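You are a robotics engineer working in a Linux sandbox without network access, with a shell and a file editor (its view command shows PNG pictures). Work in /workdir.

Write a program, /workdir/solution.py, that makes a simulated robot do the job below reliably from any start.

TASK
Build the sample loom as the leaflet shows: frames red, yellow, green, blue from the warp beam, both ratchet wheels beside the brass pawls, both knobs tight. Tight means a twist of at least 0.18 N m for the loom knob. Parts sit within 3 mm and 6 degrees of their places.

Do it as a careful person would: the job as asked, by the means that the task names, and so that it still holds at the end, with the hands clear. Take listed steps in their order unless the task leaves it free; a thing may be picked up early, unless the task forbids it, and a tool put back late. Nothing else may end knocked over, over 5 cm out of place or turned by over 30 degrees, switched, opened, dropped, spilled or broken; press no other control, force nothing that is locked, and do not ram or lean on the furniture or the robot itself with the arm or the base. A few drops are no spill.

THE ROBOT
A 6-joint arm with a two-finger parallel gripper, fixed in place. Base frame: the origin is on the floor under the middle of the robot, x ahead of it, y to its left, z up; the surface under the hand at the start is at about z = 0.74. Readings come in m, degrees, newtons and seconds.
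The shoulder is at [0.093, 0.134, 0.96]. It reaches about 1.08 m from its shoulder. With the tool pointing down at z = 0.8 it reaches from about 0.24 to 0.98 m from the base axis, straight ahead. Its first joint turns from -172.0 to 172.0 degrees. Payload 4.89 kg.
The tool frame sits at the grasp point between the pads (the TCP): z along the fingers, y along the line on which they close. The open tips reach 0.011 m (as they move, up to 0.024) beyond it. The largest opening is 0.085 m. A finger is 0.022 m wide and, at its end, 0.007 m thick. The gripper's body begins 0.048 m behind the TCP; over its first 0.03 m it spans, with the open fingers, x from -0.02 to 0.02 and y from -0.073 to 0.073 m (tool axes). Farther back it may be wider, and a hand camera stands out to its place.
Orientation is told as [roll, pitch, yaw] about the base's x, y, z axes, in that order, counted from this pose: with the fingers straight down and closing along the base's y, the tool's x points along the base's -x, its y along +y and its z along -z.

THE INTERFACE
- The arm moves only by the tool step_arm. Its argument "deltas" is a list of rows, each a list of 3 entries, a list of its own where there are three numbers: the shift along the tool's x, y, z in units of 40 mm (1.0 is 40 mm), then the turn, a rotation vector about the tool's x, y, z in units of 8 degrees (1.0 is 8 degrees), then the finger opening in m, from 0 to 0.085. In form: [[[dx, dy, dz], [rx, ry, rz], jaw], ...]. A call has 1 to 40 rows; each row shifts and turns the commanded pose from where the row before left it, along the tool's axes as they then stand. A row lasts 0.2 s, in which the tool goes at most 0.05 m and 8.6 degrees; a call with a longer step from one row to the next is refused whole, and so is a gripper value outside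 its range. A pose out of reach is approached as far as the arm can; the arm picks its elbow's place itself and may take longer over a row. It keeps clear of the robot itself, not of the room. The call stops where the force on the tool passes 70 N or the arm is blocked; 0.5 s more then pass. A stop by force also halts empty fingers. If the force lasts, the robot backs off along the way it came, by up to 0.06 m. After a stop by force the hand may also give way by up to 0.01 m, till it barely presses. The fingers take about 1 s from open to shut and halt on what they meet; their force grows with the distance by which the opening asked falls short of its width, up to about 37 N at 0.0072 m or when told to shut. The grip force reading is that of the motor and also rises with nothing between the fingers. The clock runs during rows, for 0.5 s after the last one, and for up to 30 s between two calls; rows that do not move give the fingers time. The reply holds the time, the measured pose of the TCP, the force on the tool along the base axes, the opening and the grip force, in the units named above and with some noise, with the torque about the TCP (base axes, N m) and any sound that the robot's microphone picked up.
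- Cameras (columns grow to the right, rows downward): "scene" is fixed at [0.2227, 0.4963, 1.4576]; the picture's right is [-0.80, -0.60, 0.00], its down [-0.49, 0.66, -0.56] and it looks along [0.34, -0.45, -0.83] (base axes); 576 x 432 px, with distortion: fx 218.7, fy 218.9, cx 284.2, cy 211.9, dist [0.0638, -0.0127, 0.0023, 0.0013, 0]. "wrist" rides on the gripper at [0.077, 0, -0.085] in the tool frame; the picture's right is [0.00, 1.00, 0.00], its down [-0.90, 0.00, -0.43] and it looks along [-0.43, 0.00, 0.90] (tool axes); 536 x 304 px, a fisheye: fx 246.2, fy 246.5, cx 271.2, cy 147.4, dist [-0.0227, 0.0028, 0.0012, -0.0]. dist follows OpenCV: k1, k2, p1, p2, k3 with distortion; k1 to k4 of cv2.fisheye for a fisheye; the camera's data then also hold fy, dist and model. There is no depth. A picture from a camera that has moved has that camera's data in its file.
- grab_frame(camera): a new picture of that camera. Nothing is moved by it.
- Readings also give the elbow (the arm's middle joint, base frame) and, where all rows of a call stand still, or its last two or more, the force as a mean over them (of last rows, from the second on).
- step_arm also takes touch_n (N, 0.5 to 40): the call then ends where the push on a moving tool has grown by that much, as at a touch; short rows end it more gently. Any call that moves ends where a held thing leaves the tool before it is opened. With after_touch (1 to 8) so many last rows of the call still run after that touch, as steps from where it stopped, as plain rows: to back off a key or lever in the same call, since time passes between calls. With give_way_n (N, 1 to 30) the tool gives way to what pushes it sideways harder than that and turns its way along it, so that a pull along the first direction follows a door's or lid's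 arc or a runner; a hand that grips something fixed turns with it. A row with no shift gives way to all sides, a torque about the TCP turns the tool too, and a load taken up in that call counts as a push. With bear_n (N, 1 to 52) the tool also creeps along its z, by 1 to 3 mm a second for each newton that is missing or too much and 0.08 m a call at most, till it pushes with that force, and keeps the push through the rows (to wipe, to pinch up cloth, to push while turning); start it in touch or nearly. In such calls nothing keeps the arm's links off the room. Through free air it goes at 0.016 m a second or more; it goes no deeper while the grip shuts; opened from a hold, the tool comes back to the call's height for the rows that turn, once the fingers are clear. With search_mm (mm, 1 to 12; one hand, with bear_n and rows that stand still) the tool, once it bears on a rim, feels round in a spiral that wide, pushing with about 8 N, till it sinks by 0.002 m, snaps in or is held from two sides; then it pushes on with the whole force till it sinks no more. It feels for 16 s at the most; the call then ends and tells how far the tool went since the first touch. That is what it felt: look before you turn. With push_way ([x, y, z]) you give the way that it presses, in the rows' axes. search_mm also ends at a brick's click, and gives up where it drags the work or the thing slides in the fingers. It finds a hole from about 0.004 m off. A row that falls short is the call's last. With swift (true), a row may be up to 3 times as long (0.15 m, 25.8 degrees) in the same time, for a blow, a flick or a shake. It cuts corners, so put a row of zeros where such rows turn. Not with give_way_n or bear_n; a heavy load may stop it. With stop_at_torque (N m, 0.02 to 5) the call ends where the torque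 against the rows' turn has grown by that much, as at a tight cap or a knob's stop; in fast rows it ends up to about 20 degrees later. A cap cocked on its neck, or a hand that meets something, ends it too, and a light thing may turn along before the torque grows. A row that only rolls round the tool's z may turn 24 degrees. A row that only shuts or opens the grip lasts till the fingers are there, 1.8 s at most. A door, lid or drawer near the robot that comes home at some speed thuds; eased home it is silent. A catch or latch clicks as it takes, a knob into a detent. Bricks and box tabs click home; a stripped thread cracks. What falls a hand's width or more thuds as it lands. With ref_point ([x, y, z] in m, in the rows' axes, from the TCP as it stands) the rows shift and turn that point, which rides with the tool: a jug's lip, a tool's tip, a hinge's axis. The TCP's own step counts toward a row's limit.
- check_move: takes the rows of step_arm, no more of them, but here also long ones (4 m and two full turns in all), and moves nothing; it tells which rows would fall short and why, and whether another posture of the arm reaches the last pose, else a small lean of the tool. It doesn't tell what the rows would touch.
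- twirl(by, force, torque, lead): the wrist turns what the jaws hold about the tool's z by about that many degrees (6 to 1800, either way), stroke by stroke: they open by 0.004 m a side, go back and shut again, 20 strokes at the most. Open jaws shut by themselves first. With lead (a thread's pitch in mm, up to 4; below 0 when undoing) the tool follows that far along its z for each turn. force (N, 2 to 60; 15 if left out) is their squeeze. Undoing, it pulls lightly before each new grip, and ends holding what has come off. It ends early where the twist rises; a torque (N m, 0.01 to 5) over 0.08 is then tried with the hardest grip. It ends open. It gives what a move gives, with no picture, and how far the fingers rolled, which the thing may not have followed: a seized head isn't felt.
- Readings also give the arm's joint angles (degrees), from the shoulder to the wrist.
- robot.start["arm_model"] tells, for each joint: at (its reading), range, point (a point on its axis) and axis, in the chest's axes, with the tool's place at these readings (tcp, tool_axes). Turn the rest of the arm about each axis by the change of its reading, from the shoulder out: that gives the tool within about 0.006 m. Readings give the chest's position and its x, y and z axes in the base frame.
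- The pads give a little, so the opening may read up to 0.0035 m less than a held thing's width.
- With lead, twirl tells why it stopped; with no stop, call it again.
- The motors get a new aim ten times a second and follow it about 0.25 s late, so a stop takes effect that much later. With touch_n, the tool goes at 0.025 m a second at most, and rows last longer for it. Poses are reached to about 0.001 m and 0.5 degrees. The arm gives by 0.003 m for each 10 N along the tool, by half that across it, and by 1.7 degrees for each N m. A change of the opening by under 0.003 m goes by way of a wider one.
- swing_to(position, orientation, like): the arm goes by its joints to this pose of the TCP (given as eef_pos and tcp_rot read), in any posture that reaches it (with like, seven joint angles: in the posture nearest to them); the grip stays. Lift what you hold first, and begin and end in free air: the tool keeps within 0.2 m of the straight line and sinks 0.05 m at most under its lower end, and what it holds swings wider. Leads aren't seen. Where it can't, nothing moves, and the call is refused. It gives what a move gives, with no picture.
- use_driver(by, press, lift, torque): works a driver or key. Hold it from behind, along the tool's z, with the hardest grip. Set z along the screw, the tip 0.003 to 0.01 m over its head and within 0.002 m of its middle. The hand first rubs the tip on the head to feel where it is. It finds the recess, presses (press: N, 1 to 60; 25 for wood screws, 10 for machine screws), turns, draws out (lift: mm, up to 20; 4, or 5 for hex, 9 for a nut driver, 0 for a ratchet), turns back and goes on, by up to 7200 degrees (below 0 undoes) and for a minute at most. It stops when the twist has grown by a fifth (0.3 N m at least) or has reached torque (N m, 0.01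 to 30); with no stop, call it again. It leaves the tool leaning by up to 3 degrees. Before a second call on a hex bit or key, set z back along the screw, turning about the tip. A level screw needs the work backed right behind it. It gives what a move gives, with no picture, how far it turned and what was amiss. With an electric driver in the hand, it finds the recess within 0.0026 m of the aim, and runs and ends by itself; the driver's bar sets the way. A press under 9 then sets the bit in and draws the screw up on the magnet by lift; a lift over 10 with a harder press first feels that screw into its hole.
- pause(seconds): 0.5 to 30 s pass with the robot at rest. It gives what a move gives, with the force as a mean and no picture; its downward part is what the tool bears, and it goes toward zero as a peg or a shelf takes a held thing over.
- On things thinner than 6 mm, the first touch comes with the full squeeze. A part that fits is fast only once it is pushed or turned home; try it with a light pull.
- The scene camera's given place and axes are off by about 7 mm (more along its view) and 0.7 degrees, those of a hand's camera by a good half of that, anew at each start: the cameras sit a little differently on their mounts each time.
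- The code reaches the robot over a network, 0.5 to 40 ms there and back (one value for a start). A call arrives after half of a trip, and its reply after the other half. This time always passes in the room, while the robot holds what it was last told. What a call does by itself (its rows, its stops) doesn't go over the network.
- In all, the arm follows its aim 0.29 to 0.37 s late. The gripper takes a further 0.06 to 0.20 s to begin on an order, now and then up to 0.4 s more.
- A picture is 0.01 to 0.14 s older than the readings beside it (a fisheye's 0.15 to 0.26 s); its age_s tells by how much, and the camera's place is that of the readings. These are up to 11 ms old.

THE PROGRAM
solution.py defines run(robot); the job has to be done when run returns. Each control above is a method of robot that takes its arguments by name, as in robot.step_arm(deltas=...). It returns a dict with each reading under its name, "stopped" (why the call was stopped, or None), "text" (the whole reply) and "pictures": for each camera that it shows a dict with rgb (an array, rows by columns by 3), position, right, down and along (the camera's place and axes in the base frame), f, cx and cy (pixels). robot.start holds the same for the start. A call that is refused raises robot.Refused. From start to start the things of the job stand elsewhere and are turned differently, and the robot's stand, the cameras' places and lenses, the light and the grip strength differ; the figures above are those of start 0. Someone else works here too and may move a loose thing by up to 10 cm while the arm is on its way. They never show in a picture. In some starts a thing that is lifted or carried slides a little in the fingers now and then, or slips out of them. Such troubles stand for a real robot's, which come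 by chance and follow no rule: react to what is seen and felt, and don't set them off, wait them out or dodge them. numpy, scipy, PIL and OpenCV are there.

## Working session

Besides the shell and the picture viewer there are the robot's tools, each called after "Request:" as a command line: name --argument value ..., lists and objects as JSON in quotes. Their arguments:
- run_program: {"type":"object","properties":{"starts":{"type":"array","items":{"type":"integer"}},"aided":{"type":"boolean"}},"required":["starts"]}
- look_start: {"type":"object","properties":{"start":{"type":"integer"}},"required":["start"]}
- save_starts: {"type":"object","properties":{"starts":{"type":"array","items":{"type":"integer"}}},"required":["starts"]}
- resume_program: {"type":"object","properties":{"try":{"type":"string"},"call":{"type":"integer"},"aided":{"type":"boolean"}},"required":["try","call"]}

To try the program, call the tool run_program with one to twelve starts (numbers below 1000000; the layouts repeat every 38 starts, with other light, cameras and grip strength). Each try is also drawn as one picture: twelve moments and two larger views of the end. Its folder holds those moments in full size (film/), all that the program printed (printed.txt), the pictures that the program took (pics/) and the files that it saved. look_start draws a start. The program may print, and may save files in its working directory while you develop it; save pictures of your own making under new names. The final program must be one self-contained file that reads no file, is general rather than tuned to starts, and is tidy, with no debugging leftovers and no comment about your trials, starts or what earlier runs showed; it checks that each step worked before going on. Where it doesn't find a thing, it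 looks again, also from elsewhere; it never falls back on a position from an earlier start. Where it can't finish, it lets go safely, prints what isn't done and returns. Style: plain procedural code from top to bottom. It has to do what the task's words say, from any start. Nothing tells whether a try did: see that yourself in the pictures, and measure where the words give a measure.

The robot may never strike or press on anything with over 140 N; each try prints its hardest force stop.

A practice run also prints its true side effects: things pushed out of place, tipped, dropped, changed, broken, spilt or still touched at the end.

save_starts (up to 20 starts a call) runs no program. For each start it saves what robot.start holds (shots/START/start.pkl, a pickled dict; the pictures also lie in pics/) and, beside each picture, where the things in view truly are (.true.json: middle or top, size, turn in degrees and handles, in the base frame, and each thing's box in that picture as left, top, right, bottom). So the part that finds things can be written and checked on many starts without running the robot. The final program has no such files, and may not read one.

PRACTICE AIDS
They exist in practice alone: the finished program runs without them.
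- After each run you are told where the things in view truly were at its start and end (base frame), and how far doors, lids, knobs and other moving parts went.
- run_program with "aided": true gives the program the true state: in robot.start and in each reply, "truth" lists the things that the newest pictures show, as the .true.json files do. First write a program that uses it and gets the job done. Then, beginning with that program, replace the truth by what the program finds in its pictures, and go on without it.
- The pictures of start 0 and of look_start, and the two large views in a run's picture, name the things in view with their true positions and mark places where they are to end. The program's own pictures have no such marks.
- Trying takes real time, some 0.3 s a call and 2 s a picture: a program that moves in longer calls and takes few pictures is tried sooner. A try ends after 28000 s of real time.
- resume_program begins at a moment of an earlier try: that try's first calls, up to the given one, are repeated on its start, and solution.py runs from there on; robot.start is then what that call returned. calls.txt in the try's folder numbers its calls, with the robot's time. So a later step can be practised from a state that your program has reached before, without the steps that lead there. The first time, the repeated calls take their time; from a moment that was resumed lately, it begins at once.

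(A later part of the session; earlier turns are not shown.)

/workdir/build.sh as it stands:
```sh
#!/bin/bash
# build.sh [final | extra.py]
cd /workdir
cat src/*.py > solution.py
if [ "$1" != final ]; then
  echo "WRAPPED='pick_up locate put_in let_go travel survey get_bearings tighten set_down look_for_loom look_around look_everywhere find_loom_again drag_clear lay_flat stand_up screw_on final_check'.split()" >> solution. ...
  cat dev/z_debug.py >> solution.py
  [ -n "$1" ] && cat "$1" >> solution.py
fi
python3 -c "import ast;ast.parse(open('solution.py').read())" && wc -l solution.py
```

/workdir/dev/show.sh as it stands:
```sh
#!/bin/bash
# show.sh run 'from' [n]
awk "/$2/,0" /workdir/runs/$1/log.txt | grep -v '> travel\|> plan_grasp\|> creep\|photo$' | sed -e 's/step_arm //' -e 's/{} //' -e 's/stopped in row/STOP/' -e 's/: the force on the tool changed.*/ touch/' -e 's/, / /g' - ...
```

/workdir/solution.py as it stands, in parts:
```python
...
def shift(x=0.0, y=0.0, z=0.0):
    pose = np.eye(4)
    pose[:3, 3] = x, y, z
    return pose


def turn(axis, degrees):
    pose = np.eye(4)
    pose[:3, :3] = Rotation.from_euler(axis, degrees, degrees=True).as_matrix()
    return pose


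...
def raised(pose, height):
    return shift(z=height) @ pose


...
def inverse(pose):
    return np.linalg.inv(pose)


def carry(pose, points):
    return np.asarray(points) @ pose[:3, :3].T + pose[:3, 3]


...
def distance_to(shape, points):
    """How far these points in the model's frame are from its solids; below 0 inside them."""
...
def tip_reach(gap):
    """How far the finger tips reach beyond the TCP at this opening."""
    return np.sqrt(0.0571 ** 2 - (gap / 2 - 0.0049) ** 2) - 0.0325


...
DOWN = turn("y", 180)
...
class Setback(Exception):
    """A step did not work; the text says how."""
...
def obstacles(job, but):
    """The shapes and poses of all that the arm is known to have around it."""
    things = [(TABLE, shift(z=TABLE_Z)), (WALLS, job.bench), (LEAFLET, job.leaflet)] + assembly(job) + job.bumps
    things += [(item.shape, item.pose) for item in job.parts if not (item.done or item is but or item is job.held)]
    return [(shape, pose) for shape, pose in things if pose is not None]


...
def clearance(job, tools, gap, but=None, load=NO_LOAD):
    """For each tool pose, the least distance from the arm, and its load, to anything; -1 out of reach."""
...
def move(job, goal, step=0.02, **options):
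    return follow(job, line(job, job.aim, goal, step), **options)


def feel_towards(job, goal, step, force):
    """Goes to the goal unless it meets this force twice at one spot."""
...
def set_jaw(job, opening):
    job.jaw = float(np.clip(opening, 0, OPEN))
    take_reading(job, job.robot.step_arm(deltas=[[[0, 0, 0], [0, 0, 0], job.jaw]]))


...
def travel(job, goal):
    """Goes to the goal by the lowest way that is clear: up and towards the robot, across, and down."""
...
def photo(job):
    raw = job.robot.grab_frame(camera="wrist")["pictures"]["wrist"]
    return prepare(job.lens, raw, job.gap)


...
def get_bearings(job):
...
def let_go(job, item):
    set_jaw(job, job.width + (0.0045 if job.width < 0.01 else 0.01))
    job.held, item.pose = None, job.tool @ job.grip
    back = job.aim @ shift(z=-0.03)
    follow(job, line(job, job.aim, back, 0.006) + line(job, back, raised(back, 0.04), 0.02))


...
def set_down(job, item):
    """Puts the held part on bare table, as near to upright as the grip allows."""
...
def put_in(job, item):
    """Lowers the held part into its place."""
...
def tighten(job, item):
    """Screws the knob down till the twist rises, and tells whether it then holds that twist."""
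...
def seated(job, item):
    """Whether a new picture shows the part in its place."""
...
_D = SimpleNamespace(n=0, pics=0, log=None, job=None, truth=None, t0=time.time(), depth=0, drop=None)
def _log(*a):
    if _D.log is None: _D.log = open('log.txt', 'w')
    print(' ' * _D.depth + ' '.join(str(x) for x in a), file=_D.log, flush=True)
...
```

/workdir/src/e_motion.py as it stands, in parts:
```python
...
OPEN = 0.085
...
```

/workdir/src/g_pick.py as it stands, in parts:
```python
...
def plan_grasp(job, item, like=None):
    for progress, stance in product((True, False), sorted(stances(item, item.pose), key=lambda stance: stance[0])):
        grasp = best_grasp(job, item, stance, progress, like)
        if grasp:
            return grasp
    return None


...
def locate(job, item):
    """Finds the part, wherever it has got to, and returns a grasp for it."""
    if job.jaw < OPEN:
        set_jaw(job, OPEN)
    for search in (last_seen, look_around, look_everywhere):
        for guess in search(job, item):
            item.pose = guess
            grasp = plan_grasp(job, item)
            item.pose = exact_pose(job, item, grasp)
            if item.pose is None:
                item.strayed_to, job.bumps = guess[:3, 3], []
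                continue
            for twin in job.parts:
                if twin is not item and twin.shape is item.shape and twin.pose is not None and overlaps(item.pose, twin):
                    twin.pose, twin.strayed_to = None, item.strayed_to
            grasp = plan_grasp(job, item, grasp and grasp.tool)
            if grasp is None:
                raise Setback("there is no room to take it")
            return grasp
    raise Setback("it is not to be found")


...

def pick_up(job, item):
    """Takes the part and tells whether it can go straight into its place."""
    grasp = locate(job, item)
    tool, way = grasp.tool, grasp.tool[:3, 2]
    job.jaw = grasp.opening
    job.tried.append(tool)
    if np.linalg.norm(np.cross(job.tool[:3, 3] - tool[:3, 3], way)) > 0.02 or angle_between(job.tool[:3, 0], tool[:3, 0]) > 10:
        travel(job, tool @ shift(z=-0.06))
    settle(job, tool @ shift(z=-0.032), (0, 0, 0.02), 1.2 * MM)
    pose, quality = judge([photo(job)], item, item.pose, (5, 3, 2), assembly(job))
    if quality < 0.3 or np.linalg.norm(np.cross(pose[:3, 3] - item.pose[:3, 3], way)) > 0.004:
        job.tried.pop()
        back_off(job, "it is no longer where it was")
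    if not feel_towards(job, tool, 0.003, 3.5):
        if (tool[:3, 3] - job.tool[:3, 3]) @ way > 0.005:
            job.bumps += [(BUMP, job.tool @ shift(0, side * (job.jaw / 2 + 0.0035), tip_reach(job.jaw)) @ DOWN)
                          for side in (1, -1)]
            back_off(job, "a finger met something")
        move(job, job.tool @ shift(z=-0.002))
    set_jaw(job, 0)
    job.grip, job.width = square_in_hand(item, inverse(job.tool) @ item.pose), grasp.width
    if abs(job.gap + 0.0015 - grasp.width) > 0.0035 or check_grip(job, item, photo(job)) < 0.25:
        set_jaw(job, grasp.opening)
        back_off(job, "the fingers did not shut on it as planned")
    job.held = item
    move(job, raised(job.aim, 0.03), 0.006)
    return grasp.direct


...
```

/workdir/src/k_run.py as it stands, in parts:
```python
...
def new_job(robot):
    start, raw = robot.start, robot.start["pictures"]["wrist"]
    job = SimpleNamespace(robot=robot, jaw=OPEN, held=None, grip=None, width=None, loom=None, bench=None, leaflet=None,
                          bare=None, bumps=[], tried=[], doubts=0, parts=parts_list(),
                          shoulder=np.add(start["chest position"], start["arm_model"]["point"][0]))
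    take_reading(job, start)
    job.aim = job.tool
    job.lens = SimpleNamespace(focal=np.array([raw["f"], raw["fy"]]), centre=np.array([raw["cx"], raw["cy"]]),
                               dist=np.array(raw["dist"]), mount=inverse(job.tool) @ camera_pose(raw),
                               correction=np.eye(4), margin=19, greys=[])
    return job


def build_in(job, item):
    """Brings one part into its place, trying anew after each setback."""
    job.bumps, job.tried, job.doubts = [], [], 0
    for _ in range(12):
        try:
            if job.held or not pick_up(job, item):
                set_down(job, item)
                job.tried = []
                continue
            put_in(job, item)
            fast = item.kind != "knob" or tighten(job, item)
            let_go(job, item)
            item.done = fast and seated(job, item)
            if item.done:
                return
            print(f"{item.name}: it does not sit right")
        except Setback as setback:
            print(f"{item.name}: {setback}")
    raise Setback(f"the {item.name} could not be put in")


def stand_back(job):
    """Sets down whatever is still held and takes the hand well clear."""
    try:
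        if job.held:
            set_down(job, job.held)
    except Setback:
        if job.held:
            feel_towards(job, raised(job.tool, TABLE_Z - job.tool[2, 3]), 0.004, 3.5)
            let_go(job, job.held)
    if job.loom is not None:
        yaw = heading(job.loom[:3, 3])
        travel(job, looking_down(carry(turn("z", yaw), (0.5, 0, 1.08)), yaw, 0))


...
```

```bash
cd /workdir && cat dev/x7.py; W=200 dev/show.sh 020_start6 'POKE\|drag\|DRAG' 40; tail -30 runs/020_start6/log.txt | cut -c1-220
```

```text
def dev_run(robot):
    """lay a frame flat on bare table, then feel its inside and try pressing and dragging it"""
    job=new_job(robot); get_bearings(job)
    for item,k in ((job.parts[2],0),(job.parts[6],3)):
        pick_up(job,item)
        spot=bare_spots(job)[k]; yaw=heading(spot)
        tool=shift(*spot)@turn('z',yaw)@turn('x',35)@shift(z=0.095)@DOWN
        travel(job,raised(tool,0.03)); move(job,tool,0.01); set_jaw(job,0.04); job.held=None; item.pose=None; item.strayed_to=spot
        move(job,raised(job.aim,0.08))
        set_jaw(job,OPEN); item.pose=look_around(job,item)[0]; item.pose=exact_pose(job,item,None)
        _,frame,rest=stance(item,item.pose); _log('FLAT',_desc(frame))
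        set_jaw(job,0); tip=tip_reach(0)
        for name,x,y in (('bar',0,item.half[2]-0.005),('centre',0,0),('inside',0.03,0.012)):
            t=shift(*carry(frame,(x,y,0))[:2],TABLE_Z+tip)@turn('z',heading(frame[:3,0])+180*(frame[:3,0]@spot<0))@DOWN
            move(job,raised(t,0.03),0.02); feel_towards(job,raised(t,-0.002),0.001,3.5); _log('POKE',name,(job.tool[2,3]-tip-TABLE_Z)*1000); photo(job); move(job,raised(t,0.03),0.01)
        t=shift(*carry(frame,(0,item.half[2]-0.005,0))[:2],TABLE_Z+tip)@turn('z',heading(frame[:3,0])+180*(frame[:3,0]@spot<0))@DOWN
        move(job,raised(t,0.03),0.02); feel_towards(job,t,0.001,3.5); photo(job); _log('DRAG from',_tr(item.name,frame))
        move(job,shift(*(-0.04*frame[:3,1]))@raised(job.tool,-0.0012),0.003); photo(job); _log('DRAG to',_tr(item.name,frame)); move(job,raised(job.aim,0.08))
        item.done=True
FLAT [ 606.18 -505.85  743.48] yaw -36.22 tilt 0.3
#95 step_arm rows 1 {} t 216.5 p [ 605.4 -503.3  864. ] r [0.0, 0.0, -39.7] F [0.2, -0.7, -0.8] T [0.01, -0.03, -0.02] gap 0.3 21.6 
#96 step_arm rows 5 {} t 218.2 p [ 622.3 -483.7  795. ] r [0.0, 0.2, -36.5] F [-0.1, -0.2, -0.2] T [0.01, -0.01, 0.0] gap 0.3 21.5 
#97 step_arm rows 34 {'touch_n': 3.5} t 224.2 p [ 622.7 -484.7  771.6] r [0.0, 0.2, -36.5] F [0.8, -0.9, 0.0] T [0.03, 0.02, 0.0] gap 0.3 22.1 stopped in row 27: the force on the tool changed by as much as was asked; the
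#98 step_arm rows 11 {'touch_n': 3.5} t 225.6 p [ 622.2 -484.3  771.9] r [-0.1, 0.1, -36.5] F [-0.2, -0.3, 0.2] T [0.02, -0.02, -0.01] gap 0.3 21.5 stopped in row 4: the force on the tool changed by as much as was asked;
POKE bar 7.510633682558998
#99 photo
#100 step_arm rows 4 {} t 227.3 p [ 622.2 -484.   793.4] r [0.3, -0.1, -36.0] F [-0.2, 0.3, -0.3] T [-0.02, -0.01, 0.01] gap 0.3 21.8 
#101 step_arm rows 3 {} t 228.6 p [ 606.7 -504.6  793.5] r [0.4, -0.2, -36.0] F [-0.6, 0.9, 0.5] T [0.0, 0.04, 0.02] gap 0.3 22.1 
#102 step_arm rows 33 {'touch_n': 3.5} t 234.8 p [ 606.4 -505.8  769. ] r [0.3, -0.2, -36.0] F [1.2, 1.0, -0.6] T [-0.04, 0.02, 0.05] gap 0.3 16.5 stopped in row 28: the force on the tool changed by as much as was asked;
#103 step_arm rows 8 {'touch_n': 3.5} t 236.0 p [ 605.8 -506.3  768.7] r [0.1, -0.1, -36.0] F [0.9, 0.0, 0.2] T [0.0, 0.0, -0.01] gap 0.3 17.4 stopped in row 3: the force on the tool changed by as much as was asked; the 
POKE centre 4.3106336825590175
#104 photo
#105 step_arm rows 4 {} t 237.6 p [ 606.1 -505.3  795.6] r [0.1, -0.1, -36.0] F [-0.7, -0.3, -0.1] T [0.0, 0.01, 0.04] gap 0.3 22.0 
#106 step_arm rows 3 {} t 238.9 p [ 638.1 -512.7  795.5] r [0.0, 0.1, -36.4] F [0.2, -0.3, -0.1] T [-0.01, -0.01, -0.01] gap 0.3 22.0 
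#107 step_arm rows 34 {'touch_n': 3.5} t 245.3 p [ 638.5 -513.9  769. ] r [0.0, 0.1, -36.5] F [0.1, 0.5, 1.3] T [-0.02, 0.02, -0.01] gap 0.3 17.2 stopped in row 30: the force on the tool changed by as much as was asked; 
#108 step_arm rows 8 {'touch_n': 3.5} t 246.7 p [ 638.4 -513.9  769. ] r [0.0, 0.0, -36.5] F [-0.8, -0.6, 0.4] T [-0.02, 0.01, 0.03] gap 0.3 17.3 stopped in row 4: the force on the tool changed by as much as was asked; t
POKE inside 4.610633682558984
#109 photo
#110 step_arm rows 4 {} t 248.2 p [ 637.  -514.2  793.6] r [0.0, 0.0, -36.0] F [0.2, -0.1, 0.2] T [-0.02, 0.02, 0.02] gap 0.3 21.5 
#111 step_arm rows 3 {} t 249.5 p [ 622.3 -483.8  794.2] r [0.0, 0.0, -36.0] F [-0.3, -0.2, -0.4] T [-0.03, -0.01, 0.02] gap 0.3 22.1 
#112 step_arm rows 31 {'touch_n': 3.5} t 255.2 p [ 621.  -484.4  771.7] r [0.0, 0.0, -36.0] F [-0.2, 0.8, 0.5] T [-0.01, -0.02, -0.05] gap 0.3 22.1 stopped in row 26: the force on the tool changed by as much as was asked
#113 step_arm rows 9 {'touch_n': 3.5} t 256.6 p [ 621.9 -484.4  771.7] r [0.0, 0.0, -36.0] F [0.9, 0.1, -0.1] T [0.0, 0.01, -0.01] gap 0.3 22.0 stopped in row 4: the force on the tool changed by as much as was asked; the
#114 photo
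DRAG from truth d [-0.82  1.15 -0.52] dyaw -3.2 tilt 90
#115 step_arm rows 15 {} t 260.4 p [ 599.  -516.7  771.8] r [0.2, 0.0, -36.0] F [1.5, 2.4, 4.6] T [0.07, -0.02, -0.02] gap 0.3 21.9 
#116 photo
DRAG to truth d [19.18 27.15 -0.52] dyaw -45.2 tilt 90
#117 step_arm rows 5 {} t 262.1 p [ 597.5 -516.2  849.9] r [0.0, 0.0, -36.0] F [-0.7, 0.0, -0.6] T [-0.04, -0.01, -0.01] gap 0.3 21.3 
real 351s cpu 93s calls 117 pics 38
```

```bash
cd /workdir && export OMP_NUM_THREADS=1 && cat > dev/ed.py <<'E'
def sub(f,a,b):
    f='/workdir/src/'+f if '/' not in f else f
    s=open(f).read(); assert s.count(a)==1,(f,a,s.count(a)); open(f,'w').write(s.replace(a,b))
def between(f,a,b,new):
    f='/workdir/src/'+f if '/' not in f else f
    s=open(f).read(); i=s.index(a); j=s.index(b,i) if b else len(s); open(f,'w').write(s[:i]+new+s[j:])
E
python3 - <<'E'
exec(open('/workdir/dev/ed.py').read())
f='g_pick.py'
sub(f,'"""Finds the part, wherever it has got to, and returns a grasp for it."""','"""Finds the part, wherever it has got to, and returns a grasp for it, or None if there is no room for one."""')
sub(f,'''            grasp = plan_grasp(job, item, grasp and grasp.tool)
            if grasp is None:
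                raise Setback("there is no room to take it")
            return grasp
    raise Setback("it is not to be found")
''','''            return plan_grasp(job, item, grasp and grasp.tool)
    job.searches += 1
    raise Setback("it is not to be found")
''')
sub(f,'''def pick_up(job, item):
    """Takes the part and tells whether it can go straight into its place."""
    grasp = locate(job, item)
''','''def pick_up(job, item, grasp):
''')
sub(f,'''    move(job, raised(job.aim, 0.03), 0.006)
    return grasp.direct
''','''    if not feel_towards(job, raised(job.aim, 0.03), 0.006, 10):
        let_go(job, item)
        raise Setback("it does not come free")
''')
f='k_run.py'
sub(f,"doubts=0, ","doubts=0, searches=0, ")
between(f,'def build_in(job, item):','def stand_back','''def build_in(job, item):
    """Brings one part into its place, trying anew after each setback."""
    job.bumps, job.tried, job.doubts, job.searches = [], [], 0, 0
    for _ in range(16):
        try:
            if job.held:
                set_down(job, job.held)
                job.tried = []
            grasp = locate(job, item)
            if grasp is None:
                make_room(job, item)
                continue
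            pick_up(job, item, grasp)
            if not grasp.direct:
                continue
            put_in(job, item)
            fast = item.kind != "knob" or tighten(job, item)
            let_go(job, item)
            item.done = fast and seated(job, item)
            if item.done:
                return
            print(f"{item.name}: it does not sit right")
        except Setback as setback:
            print(f"{item.name}: {setback}")
            if job.searches > 2:
                break
    raise Setback(f"the {item.name} could not be put in")


''')
open('/workdir/src/i_room.py','w').write('''# ---------------------------------------------------------------- making room

def in_the_way(job, item):
    """A loose part that alone keeps the hand from this one, or None."""
    for other in job.parts:
        if other is item or other.done or other.pose is None or np.linalg.norm((other.pose - item.pose)[:3, 3]) > 0.15:
            continue
        pose, other.pose = other.pose, None
        grasp = plan_grasp(job, item)
        other.pose = pose
        if grasp and plan_grasp(job, other):
            return other
    return None


def freest_step(job, item):
    """The short level step that takes the part farthest from the things around it."""
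    steps = np.array([carry(turn("z", yaw), (0.045, 0, 0)) for yaw in range(0, 360, 20)])
    points = carry(item.pose, item.shape.points[::5])
    swept = np.vstack([points + share * step for step in steps for share in (0.3, 0.6, 1)])
    room = np.min([distance_to(shape, carry(inverse(pose), swept)) for shape, pose in obstacles(job, item)[1:]], axis=0)
    room = room.reshape(len(steps), -1)
    return steps[(np.minimum(room, 0.06).mean(axis=1) + np.minimum(room.min(axis=1), 0.02)).argmax()]


def drag_clear(job, item):
    """Presses on the part with shut fingers and drags it to where it has more room."""
    step = freest_step(job, item)
    tools = np.array([shift(*carry(item.pose, (along * item.half[0], 0, 0))) @ turn("z", yaw) @ turn("y", lean)
                      @ DOWN @ shift(z=-tip_reach(0))
                      for along in (0, 0.6, -0.6) for lean in (0, 20, -20, 35, -35) for yaw in range(0, 360, 30)])
    room = np.min([clearance(job, shift(*share * step) @ tools @ shift(z=-back), 0, item)
                   for share in (0, 0.5, 1) for back in (0.008, 0.06)], axis=0)
    if room.max() < 0.002:
        raise Setback("there is no room to take it")
    tool = tools[np.minimum(room, 0.004).argmax()]
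    set_jaw(job, 0)
    travel(job, tool @ shift(z=-0.06))
    item.pose, item.strayed_to = None, item.pose[:3, 3] + step
    feel_towards(job, tool, 0.002, 3.5)
    move(job, shift(*step) @ job.aim @ shift(z=0.0012), 0.003, touch_n=12)
    move(job, job.aim @ shift(z=-0.06))


def make_room(job, item):
    """Takes away what keeps the hand from the part, or else draws the part out."""
    other = in_the_way(job, item)
    grasp = other and locate(job, other)
    if grasp:
        pick_up(job, other, grasp)
    else:
        drag_clear(job, item)


''')
E
sed -i "s/lay_flat stand_up screw_on/make_room in_the_way/" build.sh
cat > dev/x5.py <<'E'
def dev_run(robot):
    job=new_job(robot); get_bearings(job); rng=np.random.default_rng(int(abs(job.loom[0,3])*1e6))
    for item in job.parts:
        if item.kind!='frame': continue
        _D.drop=int(rng.integers(4,32)); _log('=== drop',item.name,_D.drop)
        try: build_in(job,item); print(item.name,'OK')
        except Setback as e:
            print(e); _log('=== FAILED',item.name)
            stand_back(job); photo(job)
E
cat > dev/x8.py <<'E'
def dev_run(robot):
    job=new_job(robot); get_bearings(job); rng=np.random.default_rng(int(abs(job.loom[0,3])*1e6))
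    for item in job.parts:
        if item.kind=='frame' or item.name in('front cross beam',): continue
        _D.drop=int(rng.integers(4,30)); _log('=== drop',item.name,_D.drop)
        try: build_in(job,item); print(item.name,'OK')
        except Setback as e:
            print(e); _log('=== FAILED',item.name)
            stand_back(job); photo(job)
E
./build.sh && python3 -m pyflakes solution.py 2>&1 | head; cat dev/stats.py | head -30
```

```text
1667 solution.py
python3.13: No module named pyflakes
import re,sys,glob,numpy as np
np.set_printoptions(precision=1,suppress=True,linewidth=200)
num=lambda s:[float(x) for x in re.findall(r'-?\d+\.?\d*',s)]
rows={}
for r in sorted(glob.glob(f'/workdir/runs/{sys.argv[1]}_*')):
    item=None
    for l in open(r+'/log.txt'):
        m=re.match(r'\s*> (pick_up|put_in) (.*)',l)
        if m: item=m.group(2); d=rows.setdefault(item,{}).setdefault(r.split('_')[-1][5:],{}); stage=m.group(1); d['n']=d.get('n',0)
        if item is None: continue
        if 'grip q' in l and 'truth d' in l:
            d['g0' if stage=='pick_up' else 'g1']=(num(l.split('grip q')[1])[0],num(l.split('truth d')[1])[:3]); d['n']+=stage=='put_in'
        if l.lstrip().startswith('seat'):
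            d['seat']=num(l.split(' q ')[1])[:7]; d['t']=num(l.split('truth d')[1])[:3] if 'truth d' in l else None
for item,rs in rows.items():
    print(item)
    for s,d in rs.items():
        g=lambda k: f"{d[k][0]:.2f} {np.array(d[k][1])}" if k in d else '-'
        print(f"  {s:>3} n{d['n']} g0 {g('g0'):24} g1 {g('g1'):24} seat", f"{d['seat'][0]:.2f} {np.array(d['seat'][1:])}" if 'seat' in d else '')
```

```bash
cd /workdir && python3 - <<'E'
exec(open('/workdir/dev/ed.py').read())
sub('g_pick.py','''    if job.jaw < OPEN:
        set_jaw(job, OPEN)
''','''    if job.jaw < OPEN:
        if clearance(job, [job.tool], OPEN, leeway=1)[0] < 0.01:
            move(job, raised(job.aim, 0.04))
        set_jaw(job, OPEN)
''')
E
./build.sh
```

```text
1669 solution.py
```

Request:
run_program --starts '[3,4,11,12,13,14,15,16,18,1]' --aided true

```text
start 3: the program ran to its end; ended at 727 s after 393 calls; force stops 0; side effects: none; picture: runs/021_start3/film.png
truly, at the start (base frame, m): loom frame middle [0.548, -0.308, 0.808], turned -34.0 degrees; red heddle frame middle [0.8, -0.141, 0.793], turned -135.0 degrees; yellow heddle frame middle [0.893, -0.047, 0.793], turned -135.0 degrees; green heddle frame middle [0.769, -0.172, 0.793], turned -135.0 degrees; blue heddle frame middle [0.862, -0.078, 0.793], turned -135.0 degrees; reed middle [0.831, -0.11, 0.785], turned -135.0 degrees; warp beam middle [0.449, -0.475, 0.773], turned -138.0 degrees; take-up roller middle [0.202, -0.62, 0.758], turned 172.0 degrees; cross beam middle [0.746, -0.025, 0.758], turned -45.0 degrees; cross beam middle [0.66, 0.072, 0.749], turned -39.0 degrees; reed rail middle [0.355, -0.562, 0.757], turned -138.0 degrees; castle board middle [0.305, -0.607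, 0.755], turned -138.0 degrees; loom knob middle [0.267, -0.4, 0.758], turned 121.0 degrees; loom knob middle [0.117, -0.535, 0.749], turned 55.0 degrees; shaft board middle [0.781, -0.06, 0.756], turned -135.0 degrees
truly, at the end (base frame, m): loom frame middle [0.548, -0.307, 0.808], turned -34.0 degrees; red heddle frame middle [0.512, -0.281, 0.812], turned 146.0 degrees; yellow heddle frame middle [0.528, -0.291, 0.812], turned 146.0 degrees; green heddle frame middle [0.545, -0.303, 0.812], turned 146.0 degrees; blue heddle frame middle [0.562, -0.314, 0.812], turned 146.0 degrees; reed middle [0.601, -0.341, 0.804], turned 145.0 degrees; warp beam middle [0.465, -0.251, 0.785], turned -34.0 degrees; take-up roller middle [0.633, -0.365, 0.785], turned 146.0 degrees; cross beam middle [0.746, -0.025, 0.758], turned -45.0 degrees; cross beam middle [0.66, 0.072, 0.749], turned -39.0 degrees; reed rail middle [0.359, -0.558, 0.757], turned -140.0 degrees; castle board middle [0.305, -0.607, 0.755], turned -138.0 degrees; loom knob middle [0.267, -0.4, 0.758], turned 121.0 degrees; loom knob middle [0.117, -0.535, 0.749], turned 55.0 degrees; beam board middle [0.347, -0.509, 0.76], turned -138.0 degrees
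take-up roller: it slipped out of the fingers
reed rail: it slipped out of the fingers
reed rail: it is no longer where it was
reed rail: it is no longer where it was
reed rail: it is no longer where it was
reed rail: it is no longer where it was
reed rail: it is no longer where it was
reed rail: it is no longer where it was
reed rail: the fingers did not shut on it as planned
reed rail: the fingers did not shut on it as planned
reed rail: it is no longer where it was
reed rail: it is no longer where it was
reed rail: it is no longer where it was
reed rail: it is no longer where it was
reed rail: it is no longer where it was
reed rail: it is no longer where it was
reed rail: the fingers did not shut on it as planned
Stopped: the reed rail could not be put in.
Not done: reed rail, back cross beam, front cross beam, castle board, first knob, second knob.

start 4: the program ran to its end; ended at 1052 s after 380 calls; force stops 0; side effects: none; picture: runs/021_start4/film.png
truly, at the start (base frame, m): loom frame middle [0.566, -0.363, 0.808], turned -57.0 degrees; red heddle frame middle [0.81, -0.222, 0.793], turned -135.0 degrees; yellow heddle frame middle [0.904, -0.129, 0.793], turned -135.0 degrees; green heddle frame middle [0.779, -0.253, 0.793], turned -135.0 degrees; blue heddle frame middle [0.872, -0.16, 0.793], turned -135.0 degrees; reed middle [0.841, -0.191, 0.785], turned -135.0 degrees; warp beam middle [0.452, -0.555, 0.773], turned -139.0 degrees; take-up roller middle [0.238, -0.728, 0.767], turned -60.0 degrees; cross beam middle [0.757, -0.106, 0.758], turned -45.0 degrees; cross beam middle [0.699, -0.051, 0.758], turned -69.0 degrees; reed rail middle [0.357, -0.641, 0.757], turned -139.0 degrees; castle board middle [0.306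, -0.685, 0.755], turned -139.0 degrees; loom knob middle [0.261, -0.432, 0.754], turned 36.0 degrees; loom knob middle [0.208, -0.608, 0.758], turned -162.0 degrees; shaft board middle [0.792, -0.141, 0.756], turned -135.0 degrees
truly, at the end (base frame, m): loom frame middle [0.566, -0.363, 0.808], turned -57.0 degrees; red heddle frame middle [0.544, -0.324, 0.812], turned 123.0 degrees; yellow heddle frame middle [0.555, -0.34, 0.812], turned 123.0 degrees; green heddle frame middle [0.566, -0.357, 0.812], turned 123.0 degrees; blue heddle frame middle [0.575, -0.374, 0.812], turned 123.0 degrees; reed middle [0.602, -0.414, 0.804], turned 123.0 degrees; warp beam middle [0.512, -0.279, 0.785], turned -57.0 degrees; take-up roller middle [0.621, -0.449, 0.785], turned -57.0 degrees; cross beam middle [0.643, -0.479, 0.831], turned -57.0 degrees; cross beam middle [0.492, -0.245, 0.831], turned -57.0 degrees; reed rail middle [0.602, -0.415, 0.846], turned -57.0 degrees; castle board middle [0.56, -0.35, 0.864], turned -57.0 degrees; loom knob middle [0.497, -0.389, 0.879], turned -144.0 degrees; loom knob middle [0.622, -0.309, 0.879], turned -10.0 degrees
The loom is built.

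start 11: the program ran to its end; ended at 46 s after 12 calls; force stops 0; side effects: none; picture: runs/021_start11/film.png
truly, at the start (base frame, m): loom frame middle [0.462, -0.469, 0.808], turned 28.0 degrees; red heddle frame middle [0.715, -0.335, 0.793], turned -133.0 degrees; yellow heddle frame middle [0.806, -0.238, 0.793], turned -133.0 degrees; green heddle frame middle [0.685, -0.367, 0.793], turned -133.0 degrees; blue heddle frame middle [0.775, -0.27, 0.793], turned -133.0 degrees; reed middle [0.745, -0.303, 0.785], turned -133.0 degrees; warp beam middle [0.351, -0.682, 0.773], turned -132.0 degrees; take-up roller middle [0.201, -0.919, 0.754], turned 42.0 degrees; cross beam middle [0.658, -0.221, 0.758], turned -43.0 degrees; cross beam middle [0.614, -0.18, 0.758], turned -43.0 degrees; reed rail middle [0.317, -0.882, 0.757], turned -153.0 degrees; castle board middle [0.081, -0.752, 0.754], turned 55.0 degrees; loom knob middle [0.187, -0.578, 0.758], turned -31.0 degrees; loom knob middle [0.186, -0.697, 0.758], turned -38.0 degrees; shaft board middle [0.694, -0.255, 0.756], turned -133.0 degrees
truly, at the end (base frame, m): loom frame middle [0.462, -0.469, 0.808], turned 28.0 degrees; red heddle frame middle [0.715, -0.335, 0.793], turned -133.0 degrees; yellow heddle frame middle [0.806, -0.238, 0.793], turned -133.0 degrees; green heddle frame middle [0.685, -0.367, 0.793], turned -133.0 degrees; blue heddle frame middle [0.775, -0.27, 0.793], turned -133.0 degrees; reed middle [0.745, -0.303, 0.785], turned -133.0 degrees; warp beam middle [0.351, -0.682, 0.773], turned -132.0 degrees; take-up roller middle [0.201, -0.919, 0.754], turned 42.0 degrees; cross beam middle [0.658, -0.221, 0.758], turned -43.0 degrees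; cross beam middle [0.614, -0.18, 0.758], turned -43.0 degrees; reed rail middle [0.317, -0.882, 0.757], turned -153.0 degrees; castle board middle [0.081, -0.752, 0.754], turned 55.0 degrees; loom knob middle [0.187, -0.578, 0.758], turned -31.0 degrees; loom knob middle [0.186, -0.697, 0.758], turned -38.0 degrees
Stopped: the arm does not get there.
Not done: warp beam, take-up roller, red heddle frame, yellow heddle frame, green heddle frame, blue heddle frame, reed, reed rail, back cross beam, front cross beam, castle board, first knob, second knob.

start 12: the program ran to its end; ended at 1118 s after 405 calls; force stops 0; side effects: none; picture: runs/021_start12/film.png
truly, at the start (base frame, m): loom frame middle [0.515, -0.454, 0.808], turned 145.0 degrees; red heddle frame middle [0.754, -0.231, 0.793], turned -135.0 degrees; yellow heddle frame middle [0.847, -0.137, 0.793], turned -135.0 degrees; green heddle frame middle [0.723, -0.262, 0.793], turned -135.0 degrees; blue heddle frame middle [0.816, -0.168, 0.793], turned -135.0 degrees; reed middle [0.785, -0.2, 0.785], turned -135.0 degrees; warp beam middle [0.391, -0.566, 0.773], turned -135.0 degrees; take-up roller middle [0.3, -0.761, 0.775], turned 29.0 degrees; cross beam middle [0.699, -0.115, 0.758], turned -45.0 degrees; cross beam middle [0.656, -0.073, 0.758], turned -45.0 degrees; reed rail middle [0.302, -0.657, 0.757], turned -135.0 degrees; castle board middle [0.254, -0.704, 0.755], turned -135.0 degrees; loom knob middle [0.252, -0.527, 0.758], turned -173.0 degrees; loom knob middle [0.161, -0.51, 0.753], turned -78.0 degrees; beam board middle [0.292, -0.604, 0.76], turned -135.0 degrees
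truly, at the end (base frame, m): loom frame middle [0.515, -0.454, 0.808], turned 146.0 degrees; yellow heddle frame middle [0.535, -0.471, 0.812], turned 146.0 degrees; green heddle frame middle [0.518, -0.459, 0.812], turned 146.0 degrees; blue heddle frame middle [0.502, -0.448, 0.812], turned 146.0 degrees; reed middle [0.463, -0.42, 0.804], turned 146.0 degrees; warp beam middle [0.598, -0.51, 0.785], turned 146.0 degrees; take-up roller middle [0.431, -0.395, 0.785], turned 146.0 degrees; cross beam middle [0.63, -0.535, 0.831], turned -34.0 degrees; cross beam middle [0.399, -0.377, 0.831], turned -34.0 degrees; reed rail middle [0.462, -0.42, 0.846], turned -35.0 degrees; castle board middle [0.526, -0.464, 0.864], turned -34.0 degrees; loom knob middle [0.485, -0.525, 0.879], turned -22.0 degrees; loom knob middle [0.568, -0.403, 0.879], turned 139.0 degrees; beam board middle [0.292, -0.604, 0.76], turned -135.0 degrees
The loom is built.

start 13: the program ran to its end; ended at 1159 s after 406 calls; force stops 0; side effects: none; picture: runs/021_start13/film.png
truly, at the start (base frame, m): loom frame middle [0.546, -0.271, 0.808], turned 76.0 degrees; red heddle frame middle [0.748, -0.085, 0.793], turned -134.0 degrees; yellow heddle frame middle [0.84, 0.01, 0.793], turned -134.0 degrees; green heddle frame middle [0.718, -0.116, 0.793], turned -134.0 degrees; blue heddle frame middle [0.809, -0.021, 0.793], turned -134.0 degrees; reed middle [0.779, -0.053, 0.785], turned -134.0 degrees; warp beam middle [0.4, -0.454, 0.773], turned -136.0 degrees; take-up roller middle [0.266, -0.681, 0.757], turned -152.0 degrees; cross beam middle [0.692, 0.03, 0.758], turned -44.0 degrees; cross beam middle [0.649, 0.072, 0.758], turned -44.0 degrees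; reed rail middle [0.31, -0.545, 0.757], turned -136.0 degrees; castle board middle [0.188, -0.63, 0.746], turned -148.0 degrees; loom knob middle [0.244, -0.323, 0.751], turned 56.0 degrees; loom knob middle [0.262, -0.261, 0.749], turned 171.0 degrees; beam board middle [0.3, -0.492, 0.76], turned -136.0 degrees
truly, at the end (base frame, m): loom frame middle [0.546, -0.271, 0.808], turned 76.0 degrees; red heddle frame middle [0.534, -0.315, 0.812], turned -104.0 degrees; green heddle frame middle [0.543, -0.276, 0.812], turned -104.0 degrees; blue heddle frame middle [0.548, -0.257, 0.812], turned -104.0 degrees; reed middle [0.56, -0.21, 0.804], turned -104.0 degrees; warp beam middle [0.521, -0.368, 0.785], turned 76.0 degrees; take-up roller middle [0.571, -0.171, 0.785], turned 75.0 degrees; cross beam middle [0.509, -0.406, 0.831], turned -104.0 degrees; cross beam middle [0.578, -0.136, 0.831], turned -104.0 degrees; reed rail middle [0.56, -0.21, 0.846], turned -104.0 degrees; castle board middle [0.54, -0.285, 0.864], turned -104.0 degrees; loom knob middle [0.469, -0.267, 0.879], turned 91.0 degrees; loom knob middle [0.612, -0.304, 0.879], turned 8.0 degrees
The loom is built.

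start 14: the program ran to its end; ended at 1007 s after 375 calls; force stops 0; side effects: none; picture: runs/021_start14/film.png
truly, at the start (base frame, m): loom frame middle [0.535, -0.293, 0.808], turned 130.0 degrees; red heddle frame middle [0.777, -0.186, 0.793], turned -132.0 degrees; yellow heddle frame middle [0.865, -0.087, 0.793], turned -132.0 degrees; green heddle frame middle [0.748, -0.219, 0.793], turned -132.0 degrees; blue heddle frame middle [0.836, -0.12, 0.793], turned -132.0 degrees; reed middle [0.807, -0.153, 0.785], turned -132.0 degrees; warp beam middle [0.418, -0.517, 0.773], turned -133.0 degrees; take-up roller middle [0.547, -0.609, 0.754], turned 140.0 degrees; cross beam middle [0.717, -0.074, 0.758], turned -42.0 degrees; cross beam middle [0.663, -0.063, 0.758], turned -43.0 degrees; reed rail middle [0.142, -0.692, 0.748], turned 17.0 degrees; castle board middle [0.362, -0.679, 0.755], turned -147.0 degrees; loom knob middle [0.281, -0.497, 0.758], turned -52.0 degrees; loom knob middle [0.092, -0.507, 0.749], turned -5.0 degrees
truly, at the end (base frame, m): loom frame middle [0.535, -0.293, 0.808], turned 130.0 degrees; yellow heddle frame middle [0.55, -0.313, 0.812], turned 130.0 degrees; green heddle frame middle [0.536, -0.298, 0.812], turned 130.0 degrees; blue heddle frame middle [0.524, -0.283, 0.812], turned 130.0 degrees; reed middle [0.492, -0.246, 0.804], turned 131.0 degrees; warp beam middle [0.599, -0.369, 0.785], turned 130.0 degrees; take-up roller middle [0.468, -0.215, 0.785], turned -49.0 degrees; cross beam middle [0.443, -0.188, 0.831], turned -50.0 degrees; cross beam middle [0.624, -0.4, 0.831], turned -50.0 degrees; reed rail middle [0.493, -0.246, 0.846], turned 130.0 degrees; castle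 board middle [0.542, -0.305, 0.864], turned -50.0 degrees; loom knob middle [0.6, -0.258, 0.879], turned 166.0 degrees; loom knob middle [0.487, -0.354, 0.879], turned -67.0 degrees
The loom is built.

start 15: the program ran to its end; ended at 981 s after 370 calls; force stops 0; side effects: none; picture: runs/021_start15/film.png
truly, at the start (base frame, m): loom frame middle [0.462, -0.402, 0.808], turned 60.0 degrees; red heddle frame middle [0.701, -0.257, 0.793], turned -136.0 degrees; yellow heddle frame middle [0.795, -0.165, 0.793], turned -136.0 degrees; green heddle frame middle [0.669, -0.288, 0.793], turned -136.0 degrees; blue heddle frame middle [0.764, -0.196, 0.793], turned -136.0 degrees; reed middle [0.732, -0.227, 0.785], turned -136.0 degrees; warp beam middle [0.336, -0.589, 0.773], turned -137.0 degrees; take-up roller middle [0.476, -0.851, 0.755], turned 127.0 degrees; cross beam middle [0.649, -0.141, 0.758], turned -46.0 degrees; cross beam middle [0.586, -0.076, 0.758], turned -76.0 degrees; reed rail middle [0.244, -0.679, 0.757], turned -137.0 degrees; castle board middle [0.155, -0.81, 0.752], turned 139.0 degrees; loom knob middle [0.199, -0.469, 0.758], turned -102.0 degrees; loom knob middle [0.046, -0.679, 0.749], turned -25.0 degrees; shaft board middle [0.683, -0.177, 0.756], turned -136.0 degrees; loom leaflet middle [0.705, -0.628, 0.873], turned -138.0 degrees
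truly, at the end (base frame, m): loom frame middle [0.462, -0.401, 0.808], turned 60.0 degrees; red heddle frame middle [0.436, -0.439, 0.812], turned -121.0 degrees; green heddle frame middle [0.458, -0.404, 0.812], turned -121.0 degrees; blue heddle frame middle [0.468, -0.387, 0.812], turned -121.0 degrees; reed middle [0.491, -0.346, 0.804], turned -120.0 degrees; warp beam middle [0.411, -0.487, 0.785], turned 60.0 degrees; take-up roller middle [0.513, -0.312, 0.785], turned 60.0 degrees; cross beam middle [0.389, -0.521, 0.831], turned -121.0 degrees; cross beam middle [0.531, -0.279, 0.831], turned -120.0 degrees; reed rail middle [0.492, -0.346, 0.846], turned -121.0 degrees; castle board middle [0.452, -0.413, 0.864], turned -121.0 degrees; loom knob middle [0.516, -0.451, 0.879], turned 100.0 degrees; loom knob middle [0.389, -0.376, 0.879], turned 157.0 degrees
The loom is built.

start 16: the program ran to its end; ended at 518 s after 145 calls; force stops 0; side effects: none; picture: runs/021_start16/film.png
truly, at the start (base frame, m): loom frame middle [0.439, -0.642, 0.808], turned 116.0 degrees; red heddle frame middle [0.672, -0.445, 0.793], turned -138.0 degrees; yellow heddle frame middle [0.771, -0.357, 0.793], turned -138.0 degrees; green heddle frame middle [0.639, -0.474, 0.793], turned -138.0 degrees; blue heddle frame middle [0.738, -0.386, 0.793], turned -138.0 degrees; reed middle [0.705, -0.416, 0.785], turned -138.0 degrees; warp beam middle [0.299, -0.777, 0.773], turned -132.0 degrees; take-up roller middle [0.107, -0.979, 0.768], turned -39.0 degrees; cross beam middle [0.625, -0.326, 0.758], turned -48.0 degrees; cross beam middle [0.585, -0.281, 0.758], turned -48.0 degrees; reed rail middle [0.215, -0.874, 0.757], turned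 -132.0 degrees; castle board middle [0.17, -0.982, 0.754], turned -160.0 degrees; loom knob middle [0.104, -0.722, 0.758], turned -94.0 degrees; loom knob middle [0.056, -0.77, 0.758], turned -72.0 degrees; shaft board middle [0.658, -0.363, 0.756], turned -138.0 degrees
truly, at the end (base frame, m): loom frame middle [0.439, -0.642, 0.808], turned 116.0 degrees; red heddle frame middle [0.672, -0.445, 0.793], turned -138.0 degrees; yellow heddle frame middle [0.771, -0.357, 0.793], turned -138.0 degrees; green heddle frame middle [0.639, -0.474, 0.793], turned -138.0 degrees; blue heddle frame middle [0.738, -0.386, 0.793], turned -138.0 degrees; reed middle [0.705, -0.416, 0.785], turned -138.0 degrees; warp beam middle [0.483, -0.731, 0.785], turned 116.0 degrees; take-up roller middle [0.106, -0.98, 0.768], turned -39.0 degrees; cross beam middle [0.625, -0.326, 0.758], turned -48.0 degrees; cross beam middle [0.585, -0.281, 0.758], turned -48.0 degrees; reed rail middle [0.215, -0.874, 0.757], turned -132.0 degrees; castle board middle [0.169, -0.982, 0.754], turned -160.0 degrees; loom knob middle [0.104, -0.723, 0.758], turned -94.0 degrees; loom knob middle [0.056, -0.77, 0.758], turned -73.0 degrees
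warp beam: it slipped out of the fingers
take-up roller: it is not to be found
take-up roller: it is not to be found
take-up roller: it is not to be found
Stopped: the take-up roller could not be put in.
Not done: take-up roller, red heddle frame, yellow heddle frame, green heddle frame, blue heddle frame, reed, reed rail, back cross beam, front cross beam, castle board, first knob, second knob.

start 18: the program ran to its end; ended at 1060 s after 372 calls; force stops 0; side effects: none; picture: runs/021_start18/film.png
truly, at the start (base frame, m): loom frame middle [0.512, -0.445, 0.808], turned -125.0 degrees; red heddle frame middle [0.73, -0.291, 0.793], turned -137.0 degrees; yellow heddle frame middle [0.827, -0.202, 0.793], turned -137.0 degrees; green heddle frame middle [0.697, -0.321, 0.793], turned -137.0 degrees; blue heddle frame middle [0.794, -0.232, 0.793], turned -137.0 degrees; reed middle [0.762, -0.261, 0.785], turned -137.0 degrees; warp beam middle [0.358, -0.615, 0.773], turned -135.0 degrees; take-up roller middle [0.042, -0.866, 0.754], turned -174.0 degrees; cross beam middle [0.681, -0.173, 0.758], turned -47.0 degrees; cross beam middle [0.605, -0.132, 0.758], turned 167.0 degrees; reed rail middle [0.269, -0.707, 0.757], turned -135.0 degrees; castle board middle [0.194, -0.856, 0.746], turned -159.0 degrees; loom knob middle [0.215, -0.567, 0.758], turned -19.0 degrees; loom knob middle [0.097, -0.722, 0.749], turned 80.0 degrees
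truly, at the end (base frame, m): loom frame middle [0.512, -0.445, 0.808], turned -125.0 degrees; red heddle frame middle [0.539, -0.409, 0.812], turned -125.0 degrees; yellow heddle frame middle [0.527, -0.425, 0.812], turned -125.0 degrees; blue heddle frame middle [0.505, -0.458, 0.812], turned -125.0 degrees; reed middle [0.477, -0.497, 0.804], turned -124.0 degrees; warp beam middle [0.568, -0.363, 0.785], turned -125.0 degrees; take-up roller middle [0.452, -0.528, 0.785], turned 55.0 degrees; cross beam middle [0.433, -0.561, 0.831], turned -125.0 degrees; cross beam middle [0.592, -0.331, 0.831], turned 55.0 degrees; reed rail middle [0.477, -0.498, 0.846], turned -125.0 degrees; castle board middle [0.522, -0.434, 0.864], turned -125.0 degrees; loom knob middle [0.461, -0.392, 0.879], turned 138.0 degrees; loom knob middle [0.583, -0.476, 0.879], turned -117.0 degrees
The loom is built.

start 1: the program ran to its end; ended at 932 s after 430 calls; force stops 0; side effects: none; picture: runs/021_start1/film.png
truly, at the start (base frame, m): loom frame middle [0.591, -0.416, 0.808], turned -32.0 degrees; red heddle frame middle [0.813, -0.294, 0.793], turned -135.0 degrees; yellow heddle frame middle [0.906, -0.2, 0.793], turned -135.0 degrees; green heddle frame middle [0.782, -0.325, 0.793], turned -135.0 degrees; blue heddle frame middle [0.875, -0.231, 0.793], turned -135.0 degrees; reed middle [0.844, -0.263, 0.785], turned -135.0 degrees; warp beam middle [0.429, -0.615, 0.773], turned -135.0 degrees; take-up roller middle [0.379, -0.665, 0.773], turned -135.0 degrees; cross beam middle [0.759, -0.178, 0.758], turned -45.0 degrees; cross beam middle [0.716, -0.136, 0.758], turned -45.0 degrees; reed rail middle [0.285, -0.463, 0.748], turned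 129.0 degrees; castle board middle [0.209, -0.829, 0.746], turned 16.0 degrees; loom knob middle [0.301, -0.525, 0.758], turned -99.0 degrees; loom knob middle [0.156, -0.652, 0.758], turned -20.0 degrees; beam board middle [0.329, -0.654, 0.76], turned -135.0 degrees
truly, at the end (base frame, m): loom frame middle [0.591, -0.416, 0.808], turned -32.0 degrees; red heddle frame middle [0.554, -0.391, 0.812], turned 148.0 degrees; yellow heddle frame middle [0.57, -0.402, 0.812], turned 148.0 degrees; green heddle frame middle [0.587, -0.413, 0.812], turned 148.0 degrees; blue heddle frame middle [0.605, -0.422, 0.812], turned 148.0 degrees; reed middle [0.646, -0.447, 0.804], turned 148.0 degrees; warp beam middle [0.505, -0.364, 0.785], turned -32.0 degrees; take-up roller middle [0.679, -0.47, 0.785], turned -31.0 degrees; cross beam middle [0.473, -0.341, 0.831], turned -32.0 degrees; cross beam middle [0.766, -0.198, 0.758], turned -49.0 degrees; reed rail middle [0.646, -0.447, 0.846], turned 148.0 degrees; castle board middle [0.209, -0.829, 0.746], turned 16.0 degrees; loom knob middle [0.301, -0.525, 0.758], turned -99.0 degrees; loom knob middle [0.156, -0.652, 0.758], turned -20.0 degrees
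reed rail: a finger met something
front cross beam: it is no longer where it was
front cross beam: it is no longer where it was
front cross beam: it is no longer where it was
front cross beam: it is no longer where it was
front cross beam: the fingers did not shut on it as planned
front cross beam: it is no longer where it was
front cross beam: it is no longer where it was
front cross beam: the fingers did not shut on it as planned
front cross beam: the fingers did not shut on it as planned
front cross beam: it is no longer where it was
front cross beam: a finger met something
front cross beam: it is no longer where it was
front cross beam: it is no longer where it was
front cross beam: a finger met something
front cross beam: it is no longer where it was
front cross beam: it is no longer where it was
Stopped: the front cross beam could not be put in.
Not done: front cross beam, castle board, first knob, second knob.
```

```bash
cd /workdir; echo ---11; tail -14 runs/021_start11/log.txt | cut -c1-200; echo ---1; W=175 dev/show.sh 021_start1 'locate front cross' 48
```

```text
---11
  #8 photo
  #9 step_arm rows 37 {} t 26.8 p [ 450.6 -447.   980.2] r [0.7, 14.0, 122.6] F [0.4, 0.2, -0.6] T [0.0, 0.01, -0.03] gap 85.5 0.1 
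  #10 photo
 calib [-1.41  0.07 -3.12 -0.38 -0.    0.47] [ 460.76 -467.07  740.  ] yaw 28.43 tilt 0.0 truth d [-1.24  1.94 -0.  ] dyaw 0.4 tilt 0
 < calibrate cpu 10s
 > survey
  > travel
   #11 step_arm rows 32 {} t 43.7 p [ 634.  -267.9 1077.9] r [-0.2, 5.5, -20.7] F [0.5, -0.3, 0.3] T [-0.02, 0.0, 0.0] gap 85.5 0.0 
   !! Setback travel the arm does not get there
  !! Setback survey the arm does not get there
 !! Setback get_bearings the arm does not get there
> travel
 #12 step_arm rows 10 {} t 46.4 p [ 351.8 -357.7 1080.1] r [-0.1, -0.1, -45.4] F [-0.9, 0.2, -0.2] T [0.01, -0.02, 0.02] gap 85.5 0.0 
real 101s cpu 16s calls 12 pics 5
---1
> locate front cross beam
 #258 rows 1 t 488.0 p [ 469.6 -347.2 916.9] r [0.1 0.2 58.6] F [-0.3 -0.7 -0.8] T [-0.02 0.0 0.01] gap 85.1 0.2 
 grasp [ 8. 0. 17.72 0. 0. 180. ] open 42 direct True turns 0
 #259 rows 11 t 491.0 p [673.9 -78.8 902.3] r [-0.1 0.2 45.6] F [-0.1 0.3 0.3] T [0.02 -0.02 0.0] gap 85.1 0.0 
 #261 rows 5 t 492.8 p [ 709.8 -141.1 844.2] r [-0.1 0.2 45.6] F [0.4 0.2 0.0] T [-0.01 0.01 0.0] gap 85.1 0.1 
 judge 2 q 0.91 [ 716.99 -135.64 756.65] yaw -134.68 tilt 3.3 truth d [ 0.99 0.36 -1.35] dyaw -179.7 tilt 0
 judge 1 q 0.97 [ 716.56 -135.35 756.56] yaw -134.64 tilt 0.1 truth d [ 0.56 0.65 -1.44] dyaw -179.6 tilt 0
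 grasp [ 8. 0. 17.72 0. 0. 180. ] open 42 direct True turns 0
> pick_up front cross beam
 #263 rows 6 t 495.5 p [ 708.9 -138.3 806.4] r [-3.2 0.0 45.7] F [-1.1 -0.1 0.5] T [0.01 -0.01 0.0] gap 41.7 0.1 
 settled [-0.45 1.03 -0.18 -0.13 0.03 -0.38]
 judge 1 q 0.00 [ 717.09 -134.84 757.83] yaw -134.68 tilt 2.0 truth d [-61.91 75.16 -0.17] dyaw -168.7 tilt 0
 #265 rows 4 t 497.2 p [ 705.2 -135.8 856. ] r [-3.2 0.0 45.7] F [0.0 0.2 -0.7] T [0.03 0.01 0.0] gap 41.9 0.0 
 !! Setback pick_up it is no longer where it was
> locate front cross beam
 #266 rows 1 t 498.9 p [ 705.2 -135.8 856. ] r [-3.2 0.0 45.7] F [0.7 -0.1 0.0] T [0.01 0.0 -0.01] gap 85.4 0.0 
 grasp [ 8. 0. 17.72 0. 0. 180. ] open 42 direct True turns 0
 #267 rows 5 t 500.7 p [669.8 -72. 899.6] r [-3.2 0.0 45.7] F [0.9 0.1 0.4] T [-0.01 -0.04 -0.04] gap 85.4 0.1 
 #269 rows 5 t 502.5 p [ 707.1 -137. 844.2] r [-3.3 -0.1 45.2] F [0.2 0.2 0.1] T [0.0 0.02 0.02] gap 85.4 0.0 
 judge 2 q 0.00 [ 719.39 -132.51 759.15] yaw -134.72 tilt 3.3 truth d [-59.61 77.49 1.15] dyaw -168.7 tilt 0
 judge 1 q 0.00 [ 719.48 -132.61 759.05] yaw -134.57 tilt 3.4 truth d [-59.52 77.39 1.05] dyaw -168.6 tilt 0
 > look_around front cross beam
 #271 rows 21 t 508.1 p [ 723.7 -105.5 999.3] r [-0.1 -0.1 -100.7] F [0.3 0.1 -0.4] T [0.0 0.03 -0.01] gap 85.4 0.0 
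 #273 rows 14 t 511.7 p [ 687.8 -129.6 999.5] r [-0.1 -0.2 -10.8] F [0.7 1.4 -0.3] T [-0.04 -0.01 -0.02] gap 85.4 0.0 
 #275 rows 14 t 515.3 p [ 711.6 -166.1 999.7] r [0.2 -0.2 79.2] F [1.1 0.6 0.3] T [0.02 -0.02 0.02] gap 85.4 0.1 
 tumbled q 0.86 [ 780.89 -210.81 754.18] yaw -145.34 tilt 90.0 truth d [ 1.89 -0.81 -3.82] dyaw -179.3 tilt 0
 tumbled q 0.54 [ 761.38 -224.51 753.8 ] yaw 34.35 tilt 90.0 truth d [-17.62 -14.51 -4.2 ] dyaw 0.4 tilt 0
 tumbled q 0.54 [ 805.04 -194.58 753.32] yaw -145.53 tilt 90.0 truth d [26.04 15.42 -4.68] dyaw -179.5 tilt 0
 < look_around cpu 7s
 grasp [ 56.83 0. 16.03 -73.21 0. 164.44] open 38 direct False turns 2
 < plan_grasp cpu 5s
 #277 rows 14 t 531.1 p [ 785.5 -123.6 842.6] r [-0.2 47.9 34.6] F [-0.4 -0.2 -0.2] T [0.01 0.01 0.02] gap 85.4 0.0 
 #279 rows 5 t 532.9 p [ 777.9 -214.4 817.9] r [-0.2 47.9 34.6] F [-0.3 1.5 -0.4] T [-0.01 0.02 -0.02] gap 85.4 0.0 
 judge 2 q 0.64 [ 779.37 -209.3 758.71] yaw -144.71 tilt 96.8 truth d [0.37 0.7 0.71] dyaw -178.7 tilt 0
 judge 1 q 0.57 [ 787.85 -203.63 771.51] yaw -145.32 tilt 90.0 truth d [ 8.85 6.37 13.51] dyaw -179.3 tilt 0
 grasp [ 56.83 0. 16.03 -73.21 0. 164.44] open 38 direct False turns 2
 < plan_grasp cpu 6s
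< locate cpu 20s
> pick_up front cross beam
 #281 rows 6 t 541.2 p [ 753.2 -233.9 793.6] r [9.8 45.0 42.4] F [0.7 0.2 -0.7] T [0.0 0.02 0.0] gap 37.7 0.1 
 settled [ 0.16 -0.52 1.03 -0.19 0.11 0.06]
 judge 1 q 0.86 [ 789. -206.45 775.53] yaw -146.19 tilt 90.0 truth d [10. 3.55 17.53] dyaw 179.8 tilt 0
 #283 rows 4 t 543.0 p [ 783.6 -217.2 828.6] r [9.7 45.0 42.4] F [0.0 0.1 0.5] T [0.01 0.01 0.01] gap 37.7 0.1 
 !! Setback pick_up it is no longer where it was
> locate front cross beam
 #284 rows 1 t 544.7 p [ 783.6 -217.3 828.6] r [9.7 45.0 42.4] F [0.3 -0.1 -0.9] T [-0.01 0.03 -0.01] gap 85.0 0.1 
 grasp [ 56.83 0. 16.03 -73.21 0. 164.44] open 38 direct False turns 2
 < plan_grasp cpu 6s
```

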